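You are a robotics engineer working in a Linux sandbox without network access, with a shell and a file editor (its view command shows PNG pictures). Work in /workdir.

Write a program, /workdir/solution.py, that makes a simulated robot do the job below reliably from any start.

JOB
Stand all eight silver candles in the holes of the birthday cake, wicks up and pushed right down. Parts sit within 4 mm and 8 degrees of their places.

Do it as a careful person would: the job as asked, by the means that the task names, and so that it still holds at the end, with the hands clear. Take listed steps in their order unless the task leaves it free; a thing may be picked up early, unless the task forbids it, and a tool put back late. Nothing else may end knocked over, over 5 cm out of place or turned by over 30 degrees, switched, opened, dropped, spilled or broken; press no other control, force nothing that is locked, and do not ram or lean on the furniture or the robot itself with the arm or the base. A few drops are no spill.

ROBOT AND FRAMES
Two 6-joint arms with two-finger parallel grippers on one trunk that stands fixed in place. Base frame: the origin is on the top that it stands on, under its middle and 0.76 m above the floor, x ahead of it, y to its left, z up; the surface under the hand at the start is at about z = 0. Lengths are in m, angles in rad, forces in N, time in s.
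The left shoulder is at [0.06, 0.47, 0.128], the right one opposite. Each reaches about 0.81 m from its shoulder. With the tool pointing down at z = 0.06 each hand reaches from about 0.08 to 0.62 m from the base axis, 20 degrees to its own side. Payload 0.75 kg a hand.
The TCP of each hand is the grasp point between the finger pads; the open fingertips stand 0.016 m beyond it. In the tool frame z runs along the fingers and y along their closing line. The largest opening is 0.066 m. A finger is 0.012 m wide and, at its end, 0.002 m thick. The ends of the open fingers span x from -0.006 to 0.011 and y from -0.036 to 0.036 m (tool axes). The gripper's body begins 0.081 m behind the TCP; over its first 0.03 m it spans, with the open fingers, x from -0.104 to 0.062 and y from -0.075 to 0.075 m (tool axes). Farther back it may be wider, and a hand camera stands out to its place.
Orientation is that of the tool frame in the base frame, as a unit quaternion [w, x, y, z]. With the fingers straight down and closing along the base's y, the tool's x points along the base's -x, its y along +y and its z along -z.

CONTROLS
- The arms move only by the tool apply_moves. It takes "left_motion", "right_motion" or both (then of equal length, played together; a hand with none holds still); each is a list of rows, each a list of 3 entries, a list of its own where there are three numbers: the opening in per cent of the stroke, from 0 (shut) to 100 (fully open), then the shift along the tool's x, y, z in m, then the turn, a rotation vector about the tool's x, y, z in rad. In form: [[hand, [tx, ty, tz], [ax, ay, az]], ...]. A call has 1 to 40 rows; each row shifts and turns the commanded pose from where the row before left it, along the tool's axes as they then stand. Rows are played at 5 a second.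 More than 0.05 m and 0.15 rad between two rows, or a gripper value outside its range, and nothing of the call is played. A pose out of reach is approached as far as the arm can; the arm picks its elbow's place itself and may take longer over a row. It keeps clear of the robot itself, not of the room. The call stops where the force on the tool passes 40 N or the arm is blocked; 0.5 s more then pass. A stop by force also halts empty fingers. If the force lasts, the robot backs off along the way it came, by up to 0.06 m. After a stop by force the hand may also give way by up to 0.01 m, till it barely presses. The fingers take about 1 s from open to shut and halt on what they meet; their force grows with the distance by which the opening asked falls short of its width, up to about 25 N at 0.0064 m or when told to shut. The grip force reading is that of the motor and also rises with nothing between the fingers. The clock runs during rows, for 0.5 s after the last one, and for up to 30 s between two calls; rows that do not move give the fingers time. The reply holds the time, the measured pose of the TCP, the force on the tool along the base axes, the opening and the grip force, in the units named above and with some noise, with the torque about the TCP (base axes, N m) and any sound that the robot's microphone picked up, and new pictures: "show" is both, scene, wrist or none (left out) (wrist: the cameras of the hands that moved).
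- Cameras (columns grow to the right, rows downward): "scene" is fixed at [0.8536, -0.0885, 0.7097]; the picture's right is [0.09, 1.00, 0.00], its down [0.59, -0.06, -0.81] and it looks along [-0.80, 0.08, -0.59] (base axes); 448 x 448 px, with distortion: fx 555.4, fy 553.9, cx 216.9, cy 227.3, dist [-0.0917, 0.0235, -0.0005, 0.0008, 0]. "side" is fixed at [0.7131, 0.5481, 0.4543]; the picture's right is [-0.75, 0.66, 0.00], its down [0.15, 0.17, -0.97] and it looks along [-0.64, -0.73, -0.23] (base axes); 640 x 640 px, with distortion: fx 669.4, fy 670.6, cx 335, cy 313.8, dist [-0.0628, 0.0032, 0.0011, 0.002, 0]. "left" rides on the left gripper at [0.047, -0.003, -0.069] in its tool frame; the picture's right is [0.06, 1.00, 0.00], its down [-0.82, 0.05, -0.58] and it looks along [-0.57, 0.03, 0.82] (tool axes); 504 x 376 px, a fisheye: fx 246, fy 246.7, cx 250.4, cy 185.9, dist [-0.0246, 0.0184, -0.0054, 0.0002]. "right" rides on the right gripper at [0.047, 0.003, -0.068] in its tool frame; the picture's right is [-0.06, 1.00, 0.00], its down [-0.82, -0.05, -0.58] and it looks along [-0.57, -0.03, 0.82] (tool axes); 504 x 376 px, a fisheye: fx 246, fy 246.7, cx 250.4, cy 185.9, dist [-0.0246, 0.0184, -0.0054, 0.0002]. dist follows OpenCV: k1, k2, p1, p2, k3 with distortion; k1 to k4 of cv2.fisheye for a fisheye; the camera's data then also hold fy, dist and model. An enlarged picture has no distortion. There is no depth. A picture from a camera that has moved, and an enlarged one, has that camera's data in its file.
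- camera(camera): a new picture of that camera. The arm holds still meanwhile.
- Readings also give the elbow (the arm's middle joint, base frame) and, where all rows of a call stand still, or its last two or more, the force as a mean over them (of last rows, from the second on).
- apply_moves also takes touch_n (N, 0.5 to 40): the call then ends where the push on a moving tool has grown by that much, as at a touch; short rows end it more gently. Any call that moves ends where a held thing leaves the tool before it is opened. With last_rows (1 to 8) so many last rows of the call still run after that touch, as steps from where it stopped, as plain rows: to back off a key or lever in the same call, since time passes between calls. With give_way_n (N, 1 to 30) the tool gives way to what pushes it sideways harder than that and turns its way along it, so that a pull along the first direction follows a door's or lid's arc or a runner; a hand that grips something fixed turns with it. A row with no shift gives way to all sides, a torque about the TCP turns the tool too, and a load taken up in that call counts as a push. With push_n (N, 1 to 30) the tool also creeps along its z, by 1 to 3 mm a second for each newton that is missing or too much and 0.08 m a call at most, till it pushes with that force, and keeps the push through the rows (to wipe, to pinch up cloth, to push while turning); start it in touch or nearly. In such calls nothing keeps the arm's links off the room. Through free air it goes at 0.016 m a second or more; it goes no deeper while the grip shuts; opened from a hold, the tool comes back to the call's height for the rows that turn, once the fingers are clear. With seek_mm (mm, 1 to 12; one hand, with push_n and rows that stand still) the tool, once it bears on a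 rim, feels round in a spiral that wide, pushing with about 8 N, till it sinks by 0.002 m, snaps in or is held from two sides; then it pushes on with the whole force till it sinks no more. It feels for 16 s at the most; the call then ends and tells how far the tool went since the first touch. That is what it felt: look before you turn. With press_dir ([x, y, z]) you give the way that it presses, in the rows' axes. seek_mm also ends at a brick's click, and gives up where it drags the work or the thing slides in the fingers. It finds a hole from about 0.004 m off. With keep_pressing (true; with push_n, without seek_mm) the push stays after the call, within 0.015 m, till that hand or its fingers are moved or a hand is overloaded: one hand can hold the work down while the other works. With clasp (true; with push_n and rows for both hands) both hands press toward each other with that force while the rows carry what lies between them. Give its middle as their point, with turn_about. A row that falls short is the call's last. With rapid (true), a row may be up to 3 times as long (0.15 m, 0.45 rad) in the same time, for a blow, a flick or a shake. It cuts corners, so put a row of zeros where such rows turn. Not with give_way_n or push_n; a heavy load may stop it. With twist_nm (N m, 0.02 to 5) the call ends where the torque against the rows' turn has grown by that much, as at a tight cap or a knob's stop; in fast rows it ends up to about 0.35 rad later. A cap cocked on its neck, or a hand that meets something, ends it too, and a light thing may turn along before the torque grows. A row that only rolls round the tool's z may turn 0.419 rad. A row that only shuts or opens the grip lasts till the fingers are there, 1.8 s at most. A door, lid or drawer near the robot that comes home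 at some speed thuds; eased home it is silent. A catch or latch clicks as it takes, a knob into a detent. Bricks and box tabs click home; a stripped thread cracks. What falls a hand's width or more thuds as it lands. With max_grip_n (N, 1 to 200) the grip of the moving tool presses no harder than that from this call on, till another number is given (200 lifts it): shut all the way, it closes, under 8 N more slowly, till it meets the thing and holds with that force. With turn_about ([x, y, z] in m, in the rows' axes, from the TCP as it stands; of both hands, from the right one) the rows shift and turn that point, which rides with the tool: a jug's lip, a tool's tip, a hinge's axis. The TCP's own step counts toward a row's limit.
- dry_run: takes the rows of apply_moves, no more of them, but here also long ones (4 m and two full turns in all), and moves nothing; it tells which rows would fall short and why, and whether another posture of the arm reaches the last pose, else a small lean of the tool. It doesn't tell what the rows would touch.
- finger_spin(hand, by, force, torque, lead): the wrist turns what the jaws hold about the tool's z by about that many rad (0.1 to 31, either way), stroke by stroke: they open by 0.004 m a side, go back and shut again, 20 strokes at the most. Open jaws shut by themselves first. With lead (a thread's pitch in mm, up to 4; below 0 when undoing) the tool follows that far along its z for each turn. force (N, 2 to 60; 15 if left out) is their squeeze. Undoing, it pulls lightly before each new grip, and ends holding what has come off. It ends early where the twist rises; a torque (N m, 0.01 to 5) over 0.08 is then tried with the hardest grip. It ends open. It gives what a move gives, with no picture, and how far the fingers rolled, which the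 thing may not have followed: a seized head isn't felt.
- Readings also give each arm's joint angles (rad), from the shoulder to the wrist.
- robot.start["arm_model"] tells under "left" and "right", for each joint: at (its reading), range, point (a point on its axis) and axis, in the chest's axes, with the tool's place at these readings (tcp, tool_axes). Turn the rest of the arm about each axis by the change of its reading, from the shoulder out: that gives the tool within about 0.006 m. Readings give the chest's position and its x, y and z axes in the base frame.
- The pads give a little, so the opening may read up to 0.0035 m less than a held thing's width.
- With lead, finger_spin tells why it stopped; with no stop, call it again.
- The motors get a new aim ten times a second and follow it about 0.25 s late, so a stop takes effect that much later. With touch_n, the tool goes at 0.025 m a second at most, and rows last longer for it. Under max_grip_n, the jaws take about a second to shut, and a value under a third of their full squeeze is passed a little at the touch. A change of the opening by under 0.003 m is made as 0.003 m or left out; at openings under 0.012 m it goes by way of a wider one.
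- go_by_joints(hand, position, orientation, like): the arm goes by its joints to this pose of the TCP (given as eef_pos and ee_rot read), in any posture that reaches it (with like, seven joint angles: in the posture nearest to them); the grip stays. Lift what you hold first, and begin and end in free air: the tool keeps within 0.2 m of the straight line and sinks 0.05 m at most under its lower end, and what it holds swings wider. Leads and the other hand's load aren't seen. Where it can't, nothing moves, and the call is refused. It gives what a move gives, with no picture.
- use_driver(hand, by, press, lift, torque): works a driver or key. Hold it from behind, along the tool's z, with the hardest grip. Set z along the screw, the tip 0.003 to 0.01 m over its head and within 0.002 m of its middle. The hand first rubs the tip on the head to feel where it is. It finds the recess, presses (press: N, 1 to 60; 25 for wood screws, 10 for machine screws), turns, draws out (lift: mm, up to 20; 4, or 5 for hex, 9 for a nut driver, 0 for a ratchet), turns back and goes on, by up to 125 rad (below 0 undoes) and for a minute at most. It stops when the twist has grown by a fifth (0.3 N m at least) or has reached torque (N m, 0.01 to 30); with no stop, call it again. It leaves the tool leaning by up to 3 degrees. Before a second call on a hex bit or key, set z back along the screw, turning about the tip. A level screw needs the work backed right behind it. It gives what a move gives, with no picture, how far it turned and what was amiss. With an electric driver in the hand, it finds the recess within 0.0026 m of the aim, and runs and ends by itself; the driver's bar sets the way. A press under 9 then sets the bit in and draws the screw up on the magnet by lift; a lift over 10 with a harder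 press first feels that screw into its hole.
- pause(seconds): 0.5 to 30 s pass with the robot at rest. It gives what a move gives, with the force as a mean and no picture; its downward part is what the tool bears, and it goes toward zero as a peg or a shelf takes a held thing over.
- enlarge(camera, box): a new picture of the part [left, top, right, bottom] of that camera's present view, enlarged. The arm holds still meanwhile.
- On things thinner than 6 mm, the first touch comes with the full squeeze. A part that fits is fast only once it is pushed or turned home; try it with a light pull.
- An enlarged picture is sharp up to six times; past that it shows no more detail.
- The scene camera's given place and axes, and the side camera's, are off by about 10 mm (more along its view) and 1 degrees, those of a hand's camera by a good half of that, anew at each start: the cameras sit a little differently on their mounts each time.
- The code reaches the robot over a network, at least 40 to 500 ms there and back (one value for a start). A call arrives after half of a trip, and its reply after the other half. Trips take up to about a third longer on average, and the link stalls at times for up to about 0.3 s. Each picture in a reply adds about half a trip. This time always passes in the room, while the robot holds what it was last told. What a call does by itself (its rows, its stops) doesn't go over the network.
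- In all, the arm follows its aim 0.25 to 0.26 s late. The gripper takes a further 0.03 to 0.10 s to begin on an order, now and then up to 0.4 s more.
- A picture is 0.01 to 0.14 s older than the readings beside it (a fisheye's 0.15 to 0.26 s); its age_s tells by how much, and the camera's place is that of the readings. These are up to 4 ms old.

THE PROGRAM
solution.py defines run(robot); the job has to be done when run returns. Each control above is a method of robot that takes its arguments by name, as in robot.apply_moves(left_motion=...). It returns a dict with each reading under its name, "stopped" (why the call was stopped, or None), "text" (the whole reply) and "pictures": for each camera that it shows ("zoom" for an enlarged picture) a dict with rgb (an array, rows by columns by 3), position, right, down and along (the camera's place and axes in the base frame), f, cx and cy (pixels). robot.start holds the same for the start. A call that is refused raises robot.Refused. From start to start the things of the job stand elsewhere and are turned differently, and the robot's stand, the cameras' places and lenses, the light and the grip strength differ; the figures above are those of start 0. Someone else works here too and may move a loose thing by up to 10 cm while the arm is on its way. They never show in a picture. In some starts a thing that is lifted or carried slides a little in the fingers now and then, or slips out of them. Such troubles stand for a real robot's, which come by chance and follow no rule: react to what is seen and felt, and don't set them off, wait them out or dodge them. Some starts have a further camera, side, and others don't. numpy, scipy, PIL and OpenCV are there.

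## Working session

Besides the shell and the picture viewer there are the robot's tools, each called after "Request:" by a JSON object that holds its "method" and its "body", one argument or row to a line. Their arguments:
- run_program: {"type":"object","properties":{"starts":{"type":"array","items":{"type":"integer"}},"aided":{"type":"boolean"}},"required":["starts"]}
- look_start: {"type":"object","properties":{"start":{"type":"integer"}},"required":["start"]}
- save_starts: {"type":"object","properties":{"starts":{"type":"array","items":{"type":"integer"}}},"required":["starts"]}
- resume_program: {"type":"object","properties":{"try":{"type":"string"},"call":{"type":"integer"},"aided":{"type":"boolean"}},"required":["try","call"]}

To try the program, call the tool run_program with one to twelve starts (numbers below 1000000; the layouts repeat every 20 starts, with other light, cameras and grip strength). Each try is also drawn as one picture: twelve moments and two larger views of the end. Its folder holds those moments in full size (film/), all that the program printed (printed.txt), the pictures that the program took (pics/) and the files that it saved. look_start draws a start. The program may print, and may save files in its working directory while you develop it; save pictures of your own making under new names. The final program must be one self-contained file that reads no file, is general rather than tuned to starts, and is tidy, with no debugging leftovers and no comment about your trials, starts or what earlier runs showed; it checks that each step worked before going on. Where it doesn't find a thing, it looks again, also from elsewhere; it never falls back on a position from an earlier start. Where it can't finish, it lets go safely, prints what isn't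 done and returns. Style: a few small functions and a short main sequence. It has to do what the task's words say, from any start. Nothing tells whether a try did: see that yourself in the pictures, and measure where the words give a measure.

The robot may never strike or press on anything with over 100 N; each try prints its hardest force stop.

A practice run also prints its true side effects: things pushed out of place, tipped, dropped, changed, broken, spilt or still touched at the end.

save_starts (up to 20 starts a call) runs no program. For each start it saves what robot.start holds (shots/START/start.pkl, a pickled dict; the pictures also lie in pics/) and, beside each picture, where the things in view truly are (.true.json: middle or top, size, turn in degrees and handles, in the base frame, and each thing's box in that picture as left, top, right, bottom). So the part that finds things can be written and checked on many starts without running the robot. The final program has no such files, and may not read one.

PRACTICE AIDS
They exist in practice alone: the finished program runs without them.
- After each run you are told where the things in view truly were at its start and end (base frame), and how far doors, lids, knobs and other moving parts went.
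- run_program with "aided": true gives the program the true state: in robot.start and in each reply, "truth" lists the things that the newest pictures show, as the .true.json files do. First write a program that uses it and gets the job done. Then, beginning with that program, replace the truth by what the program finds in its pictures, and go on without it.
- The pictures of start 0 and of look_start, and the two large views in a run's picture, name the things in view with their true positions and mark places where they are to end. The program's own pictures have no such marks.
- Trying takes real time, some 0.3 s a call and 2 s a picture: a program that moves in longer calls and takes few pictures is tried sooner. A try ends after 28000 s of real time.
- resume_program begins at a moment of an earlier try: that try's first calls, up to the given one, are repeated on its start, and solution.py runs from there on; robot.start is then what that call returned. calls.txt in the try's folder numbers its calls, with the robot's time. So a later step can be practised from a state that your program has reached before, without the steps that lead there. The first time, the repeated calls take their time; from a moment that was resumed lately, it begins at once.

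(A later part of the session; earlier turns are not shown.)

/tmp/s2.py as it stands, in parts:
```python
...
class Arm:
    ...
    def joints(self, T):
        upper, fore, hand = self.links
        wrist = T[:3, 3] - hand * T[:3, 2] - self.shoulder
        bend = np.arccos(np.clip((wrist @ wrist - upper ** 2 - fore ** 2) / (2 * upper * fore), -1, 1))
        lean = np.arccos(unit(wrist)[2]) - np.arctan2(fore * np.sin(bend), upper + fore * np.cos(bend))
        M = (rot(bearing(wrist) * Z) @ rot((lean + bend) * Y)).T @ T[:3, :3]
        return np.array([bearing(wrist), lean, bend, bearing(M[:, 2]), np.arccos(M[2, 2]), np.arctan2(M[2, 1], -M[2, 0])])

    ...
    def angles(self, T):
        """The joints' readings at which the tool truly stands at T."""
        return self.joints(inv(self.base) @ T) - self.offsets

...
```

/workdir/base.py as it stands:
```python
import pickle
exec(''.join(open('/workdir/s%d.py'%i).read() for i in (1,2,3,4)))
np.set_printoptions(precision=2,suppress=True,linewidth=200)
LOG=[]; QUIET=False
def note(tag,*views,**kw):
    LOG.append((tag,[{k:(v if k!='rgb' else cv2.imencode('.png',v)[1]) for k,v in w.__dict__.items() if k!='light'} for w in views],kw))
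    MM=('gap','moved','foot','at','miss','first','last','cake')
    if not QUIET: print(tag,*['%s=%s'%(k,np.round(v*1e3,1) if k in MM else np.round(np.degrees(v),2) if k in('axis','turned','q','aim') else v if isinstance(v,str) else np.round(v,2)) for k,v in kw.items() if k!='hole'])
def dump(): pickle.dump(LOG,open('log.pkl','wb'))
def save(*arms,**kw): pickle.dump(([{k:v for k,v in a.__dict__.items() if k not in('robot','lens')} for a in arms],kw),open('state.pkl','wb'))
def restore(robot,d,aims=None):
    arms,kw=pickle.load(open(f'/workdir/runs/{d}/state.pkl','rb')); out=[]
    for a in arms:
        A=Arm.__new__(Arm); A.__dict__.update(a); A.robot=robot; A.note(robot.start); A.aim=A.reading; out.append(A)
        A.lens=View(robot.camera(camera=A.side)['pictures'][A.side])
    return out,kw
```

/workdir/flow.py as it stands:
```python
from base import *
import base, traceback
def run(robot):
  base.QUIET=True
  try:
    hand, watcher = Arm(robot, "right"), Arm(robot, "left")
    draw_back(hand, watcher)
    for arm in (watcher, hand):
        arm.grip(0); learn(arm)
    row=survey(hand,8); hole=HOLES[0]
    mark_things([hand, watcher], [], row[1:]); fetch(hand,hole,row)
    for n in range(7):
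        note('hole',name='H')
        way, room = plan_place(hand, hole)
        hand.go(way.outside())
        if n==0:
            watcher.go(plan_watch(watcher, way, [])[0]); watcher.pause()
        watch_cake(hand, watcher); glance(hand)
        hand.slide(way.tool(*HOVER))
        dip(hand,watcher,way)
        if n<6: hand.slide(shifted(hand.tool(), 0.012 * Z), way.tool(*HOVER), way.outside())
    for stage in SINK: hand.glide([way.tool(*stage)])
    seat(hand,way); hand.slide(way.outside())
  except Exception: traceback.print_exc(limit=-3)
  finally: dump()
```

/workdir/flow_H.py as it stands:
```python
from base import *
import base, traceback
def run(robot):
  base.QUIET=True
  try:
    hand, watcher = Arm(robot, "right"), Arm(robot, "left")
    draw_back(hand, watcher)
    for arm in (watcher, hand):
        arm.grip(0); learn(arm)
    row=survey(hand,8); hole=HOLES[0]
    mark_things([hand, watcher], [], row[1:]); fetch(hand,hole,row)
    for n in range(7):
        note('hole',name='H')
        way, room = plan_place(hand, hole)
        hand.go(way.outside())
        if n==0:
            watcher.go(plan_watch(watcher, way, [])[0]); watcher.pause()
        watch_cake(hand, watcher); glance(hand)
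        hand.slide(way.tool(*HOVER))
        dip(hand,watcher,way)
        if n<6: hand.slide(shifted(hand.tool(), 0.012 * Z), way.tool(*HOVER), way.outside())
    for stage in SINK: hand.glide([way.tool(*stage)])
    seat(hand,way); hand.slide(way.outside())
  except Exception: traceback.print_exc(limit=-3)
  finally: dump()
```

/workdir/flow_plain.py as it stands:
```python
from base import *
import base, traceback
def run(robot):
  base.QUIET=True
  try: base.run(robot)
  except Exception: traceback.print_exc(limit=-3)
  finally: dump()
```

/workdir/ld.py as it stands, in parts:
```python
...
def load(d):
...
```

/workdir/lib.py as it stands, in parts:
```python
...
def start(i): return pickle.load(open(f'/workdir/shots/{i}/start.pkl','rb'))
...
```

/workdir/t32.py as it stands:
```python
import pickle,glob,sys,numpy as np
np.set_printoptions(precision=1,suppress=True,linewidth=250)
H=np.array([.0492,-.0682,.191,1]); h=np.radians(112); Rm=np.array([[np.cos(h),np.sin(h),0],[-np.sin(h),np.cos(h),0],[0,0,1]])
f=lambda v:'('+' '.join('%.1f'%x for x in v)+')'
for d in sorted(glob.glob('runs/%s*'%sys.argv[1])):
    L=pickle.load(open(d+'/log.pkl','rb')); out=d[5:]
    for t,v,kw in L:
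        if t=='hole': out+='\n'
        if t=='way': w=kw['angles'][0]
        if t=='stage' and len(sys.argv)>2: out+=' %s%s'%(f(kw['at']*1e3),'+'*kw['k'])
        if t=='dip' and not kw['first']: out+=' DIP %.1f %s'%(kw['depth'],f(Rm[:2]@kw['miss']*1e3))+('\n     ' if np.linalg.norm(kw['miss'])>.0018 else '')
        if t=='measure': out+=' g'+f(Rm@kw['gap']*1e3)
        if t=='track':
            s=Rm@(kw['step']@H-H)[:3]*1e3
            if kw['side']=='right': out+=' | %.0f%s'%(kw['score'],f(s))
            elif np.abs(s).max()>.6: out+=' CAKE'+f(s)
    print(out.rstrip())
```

```bash
cd /workdir && ls runs/038_start40 && head -c 1500 runs/038_start40/calls.txt && echo && sed -n 120,135p runs/038_start40/calls.txt | cut -c1-400; ls runs/038_start40/pics | head -20; ls runs/038_start40/pics | wc -l; du -sh runs; df -h /workdir | tail -1
```

```text
calls.txt
film
film.png
log.pkl
pics
printed.txt
solution.py
1 4.2 s apply_moves
2 5.2 s apply_moves
3 13.6 s apply_moves
4 15.2 s apply_moves
5 23.8 s apply_moves
6 25.2 s apply_moves
7 26.3 s pause
8 26.4 s camera
9 26.7 s enlarge
10 32.7 s apply_moves
11 33.8 s pause
12 33.9 s camera
13 40.9 s apply_moves
14 41.9 s pause
15 42.0 s camera
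16 42.3 s enlarge
17 47.9 s apply_moves
18 49.0 s pause
19 49.0 s camera
20 49.3 s enlarge
21 55.1 s apply_moves
22 56.2 s pause
23 56.3 s camera
24 56.6 s enlarge
25 65.0 s apply_moves
26 66.6 s apply_moves
27 71.8 s apply_moves
28 72.9 s pause
29 72.9 s camera
30 73.2 s enlarge
31 78.5 s apply_moves
32 79.5 s pause
33 79.6 s camera
34 79.9 s enlarge
35 84.9 s apply_moves
36 86.0 s pause
37 86.1 s camera
38 86.4 s enlarge
39 91.6 s apply_moves
40 92.7 s pause
41 92.8 s camera
42 93.0 s enlarge
43 100.0 s apply_moves
44 101.1 s pause
45 101.2 s camera
46 101.5 s enlarge
47 108.7 s apply_moves
48 109.8 s pause
49 110.0 s camera
50 110.3 s enlarge
51 116.2 s apply_moves
52 117.2 s pause
53 117.3 s camera
54 117.6 s enlarge
55 126.8 s apply_moves
56 129.2 s apply_moves
57 131.7 s apply_moves
58 140.3 s apply_moves
59 142.9 s apply_moves
60 144.0 s pause
61 144.0 s camera
62 149.7 s apply_moves
63 150.8 s pause
64 150.8 s camera
65 159.5 s apply_moves
66 161.5 s apply_moves
67 162.6 s pause
68 162.7 s camera
69 171.3 s apply_moves
70 172.3 s apply_moves
71 173.4 s pause
72 173.5 s camera
73 181.2 s apply_moves
74 186.1 s apply_moves
75 194.7 s apply_moves
76 197.7 s apply_moves
77 199.7 s apply_moves
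78
120 264.9 s enlarge
121 265.2 s enlarge
122 265.4 s camera
123 265.6 s enlarge
124 266.8 s pause
125 272.8 s apply_moves
126 274.7 s apply_moves
127 274.8 s enlarge
128 275.2 s camera
129 280.0 s apply_moves
130 281.1 s pause
131 281.2 s enlarge
132 281.5 s enlarge
133 281.7 s camera
134 281.9 s enlarge
135 283.0 s pause
000_left.json
000_left.png
000_right.json
000_right.png
000_scene.json
000_scene.png
000_side.json
000_side.png
011_left.json
011_left.png
012_zoom.json
012_zoom.png
016_left.json
016_left.png
020_left.json
020_left.png
021_zoom.json
021_zoom.png
025_left.json
025_left.png
358
3.3G	runs
/dev/vda        252G  4.9G   77G   7% /
```

```bash
cd /workdir && cat >> base.py <<'EOF'
class Spy:
    """dev only: logs every call's readings"""
    def __init__(s,robot):
        s.r=robot; s.start=robot.start; s.Refused=robot.Refused
        LOG.append(('start',[],{k:v for k,v in robot.start.items() if k not in('pictures','truth')}|{'cams':{k:{a:b for a,b in p.items() if a!='rgb'} for k,p in robot.start['pictures'].items()}}))
    def __getattr__(s,name):
        def call(**kw):
            rep=getattr(s.r,name)(**kw)
            LOG.append(('call',[],dict(name=name,args=kw,reply={k:v for k,v in rep.items() if k not in('pictures','truth','text')},cams={k:{a:b for a,b in p.items() if a!='rgb'} for k,p in rep.get('pictures',{}).items()})))
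            return rep
        return call
_glide=Arm.glide
def _g(self,path,step=0.002):
    first,aim0,sag=self.joints(self.reading),self.joints(self.aim),self.sag.copy()
    _glide(self,path,step)
    LOG.append(('glide',[],dict(side=self.side,n=len(path),first=first,aim0=aim0,sag=sag,q=self.angles(path[-1]),aim=self.joints(self.aim),now=self.joints(self.reading))))
Arm.glide=_g
EOF
sed -i 's/^  base.QUIET=True/  base.QUIET=True; robot=Spy(robot)/' flow_H.py flow_plain.py && sed -i 's/range(7)/range(5)/; s/n<6/n<4/' flow_H.py && cp flow_H.py flow.py && cat flow_plain.py
```

```text
from base import *
import base, traceback
def run(robot):
  base.QUIET=True; robot=Spy(robot)
  try: base.run(robot)
  except Exception: traceback.print_exc(limit=-3)
  finally: dump()
```

Request:
{"method": "run_program", "body": {
  "starts": [40,37],
  "aided": true
}}

```text
start 40: the program ran to its end; ended at 421 s after 261 calls; force stops 0; side effects: none; picture: runs/039_start40/film.png
truly, at the start (base frame, m): silver birthday candle middle [0.203, 0.124, 0.072], turned 179.0 degrees; silver birthday candle middle [0.202, 0.082, 0.072], turned 179.0 degrees; silver birthday candle middle [0.202, 0.04, 0.072], turned 179.0 degrees; silver birthday candle middle [0.201, -0.002, 0.072], turned 179.0 degrees; silver birthday candle middle [0.2, -0.044, 0.072], turned 179.0 degrees; silver birthday candle middle [0.199, -0.086, 0.072], turned 179.0 degrees; silver birthday candle middle [0.199, -0.128, 0.072], turned 179.0 degrees; silver birthday candle middle [0.198, -0.17, 0.072], turned 179.0 degrees; pearl cake pick middle [0.496, -0.138, 0.242], turned -90.0 degrees; pearl cake pick middle [0.496, 0.01, 0.237], turned 90.0 degrees; chocolate birthday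 cake middle [0.47, -0.07, 0.157], turned 0.0 degrees; pearl cake pick middle [0.561, -0.066, 0.252], turned 0.0 degrees; greeting card middle [0.501, 0.52, 0.074], turned -85.0 degrees; black mobile phone middle [0.29, 0.44, 0.005], turned -80.0 degrees; phone side button middle [0.324, 0.408, 0.005], slid to -0.0 (shut 0.0, open 0.001); glass cake stand middle [0.47, -0.07, 0.053], turned 180.0 degrees
truly, at the end (base frame, m): silver birthday candle middle [0.203, 0.124, 0.072], turned 179.0 degrees; silver birthday candle middle [0.202, 0.082, 0.072], turned 179.0 degrees; silver birthday candle middle [0.202, 0.04, 0.072], turned 179.0 degrees; silver birthday candle middle [0.201, -0.002, 0.072], turned 179.0 degrees; silver birthday candle middle [0.2, -0.044, 0.072], turned 179.0 degrees; silver birthday candle middle [0.2, -0.086, 0.072], turned 179.0 degrees; silver birthday candle middle [0.199, -0.128, 0.072], turned 179.0 degrees; silver birthday candle middle [0.522, -0.14, 0.229], turned 157.0 degrees; pearl cake pick middle [0.496, -0.138, 0.242], turned -90.0 degrees; pearl cake pick middle [0.561, -0.067, 0.252], turned -1.0 degrees; pearl cake pick middle [0.497, 0.01, 0.236], turned 90.0 degrees; chocolate birthday cake middle [0.47, -0.07, 0.157], turned 0.0 degrees; glass cake stand middle [0.47, -0.07, 0.053], turned 180.0 degrees; wooden candle block middle [0.201, -0.023, 0.016], turned -91.0 degrees; brass candle snuffer middle [0.348, -0.367, 0.018], turned -2.0 degrees; lighter trigger middle [0.289, -0.314, 0.011], slid to -0.0 (shut 0.0, open 0.007)
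truly, parts that move: phone side button slides from 0 (shut) to 1 (open) mm: -0 at the start, -0 to -0 on the way, -0 at the end; lighter trigger slides from 0 (shut) to 7 (open) mm: -0 at the start, -0 to -0 on the way, -0 at the end; camera shutter button slides from 0 (shut) to 2 (open) mm: -0 at the start, -0 to -0 on the way, -0 at the end; lighter safety slide slides from 0 (shut) to 8 (open) mm: -0 at the start, -0 to -0 on the way, -0 at the end; camera power button slides from 0 (shut) to 2 (open) mm: -0 at the start, -0 to -0 on the way, -0 at the end; camera battery flap turns from 0 (shut) to 110 (open) degrees: 0 at the start, 0 to 0 on the way, 0 at the end; blue flip cap turns from 0 (shut) to 170 (open) degrees: 170 at the start, 170 to 170 on the way, 170 at the end

start 37: the program ran to its end; ended at 340 s after 172 calls; force stops 0; side effects: candle is still touched; picture: runs/039_start37/film.png
truly, at the start (base frame, m): silver birthday candle middle [0.215, 0.179, 0.072], turned 178.0 degrees; silver birthday candle middle [0.213, 0.137, 0.072], turned 178.0 degrees; silver birthday candle middle [0.211, 0.095, 0.072], turned 178.0 degrees; silver birthday candle middle [0.21, 0.053, 0.072], turned 178.0 degrees; silver birthday candle middle [0.208, 0.011, 0.072], turned 178.0 degrees; silver birthday candle middle [0.207, -0.031, 0.072], turned 178.0 degrees; silver birthday candle middle [0.205, -0.073, 0.072], turned 178.0 degrees; silver birthday candle middle [0.203, -0.115, 0.072], turned 178.0 degrees; blue flip cap middle [0.172, -0.621, 0.197], turned to 170.0 degrees (shut 0.0, open 170.0); camera power button middle [0.242, -0.448, 0.06], slid to -0.0 (shut 0.0, open 0.002); blue shaker lid middle [0.124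, -0.629, 0.179], turned 180.0 degrees; camera shutter button middle [0.218, -0.441, 0.06], slid to -0.0 (shut 0.0, open 0.002); pearl cake pick middle [0.496, 0.011, 0.237], turned 90.0 degrees; black compact camera middle [0.25, -0.45, 0.03], turned -15.0 degrees; camera battery flap middle [0.2, -0.437, 0.029], turned to 0.0 degrees (shut 0.0, open 110.0); camera wrist strap middle [0.359, -0.472, 0.002]
truly, at the end (base frame, m): silver birthday candle middle [0.215, 0.179, 0.072], turned 178.0 degrees; silver birthday candle middle [0.213, 0.137, 0.072], turned 178.0 degrees; silver birthday candle middle [0.211, 0.095, 0.072], turned 178.0 degrees; silver birthday candle middle [0.21, 0.053, 0.072], turned 178.0 degrees; silver birthday candle middle [0.208, 0.011, 0.072], turned 178.0 degrees; silver birthday candle middle [0.206, -0.031, 0.072], turned 178.0 degrees; silver birthday candle middle [0.205, -0.073, 0.072], turned 178.0 degrees; silver birthday candle middle [0.513, -0.156, 0.262], turned -149.0 degrees; pearl cake pick middle [0.485, -0.14, 0.242], turned -96.0 degrees; pearl cake pick middle [0.557, -0.073, 0.252], turned -5.0 degrees; chocolate birthday cake middle [0.466, -0.072, 0.157], turned -2.0 degrees; pearl cake pick middle [0.494, 0.008, 0.236], turned 89.0 degrees; glass cake stand middle [0.47, -0.07, 0.053], turned 180.0 degrees; wooden candle block middle [0.209, 0.032, 0.016], turned -92.0 degrees; brass candle snuffer middle [0.348, -0.367, 0.018], turned -2.0 degrees; lighter safety slide middle [0.285, -0.28, 0.011], slid to -0.0 (shut 0.0, open 0.008)
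truly, parts that move: blue flip cap turns from 0 (shut) to 170 (open) degrees: 170 at the start, 170 to 170 on the way, 170 at the end; camera power button slides from 0 (shut) to 2 (open) mm: -0 at the start, -0 to -0 on the way, -0 at the end; camera shutter button slides from 0 (shut) to 2 (open) mm: -0 at the start, -0 to -0 on the way, -0 at the end; camera battery flap turns from 0 (shut) to 110 (open) degrees: 0 at the start, 0 to 0 on the way, 0 at the end; lighter safety slide slides from 0 (shut) to 8 (open) mm: -0 at the start, -0 to -0 on the way, -0 at the end; lighter trigger slides from 0 (shut) to 7 (open) mm: -0 at the start, -0 to -0 on the way, -0 at the end; phone side button slides from 0 (shut) to 1 (open) mm: -0 at the start, -0 to -0 on the way, -0 at the end
Traceback (most recent call last):
  File "/workdir/flow.py", line 20, in run
    dip(hand,watcher,way)
    ~~~^^^^^^^^^^^^^^^^^^
  File "<string>", line 813, in dip
  File "<string>", line 788, in inspect
base.Trouble: the held candle does not show
```

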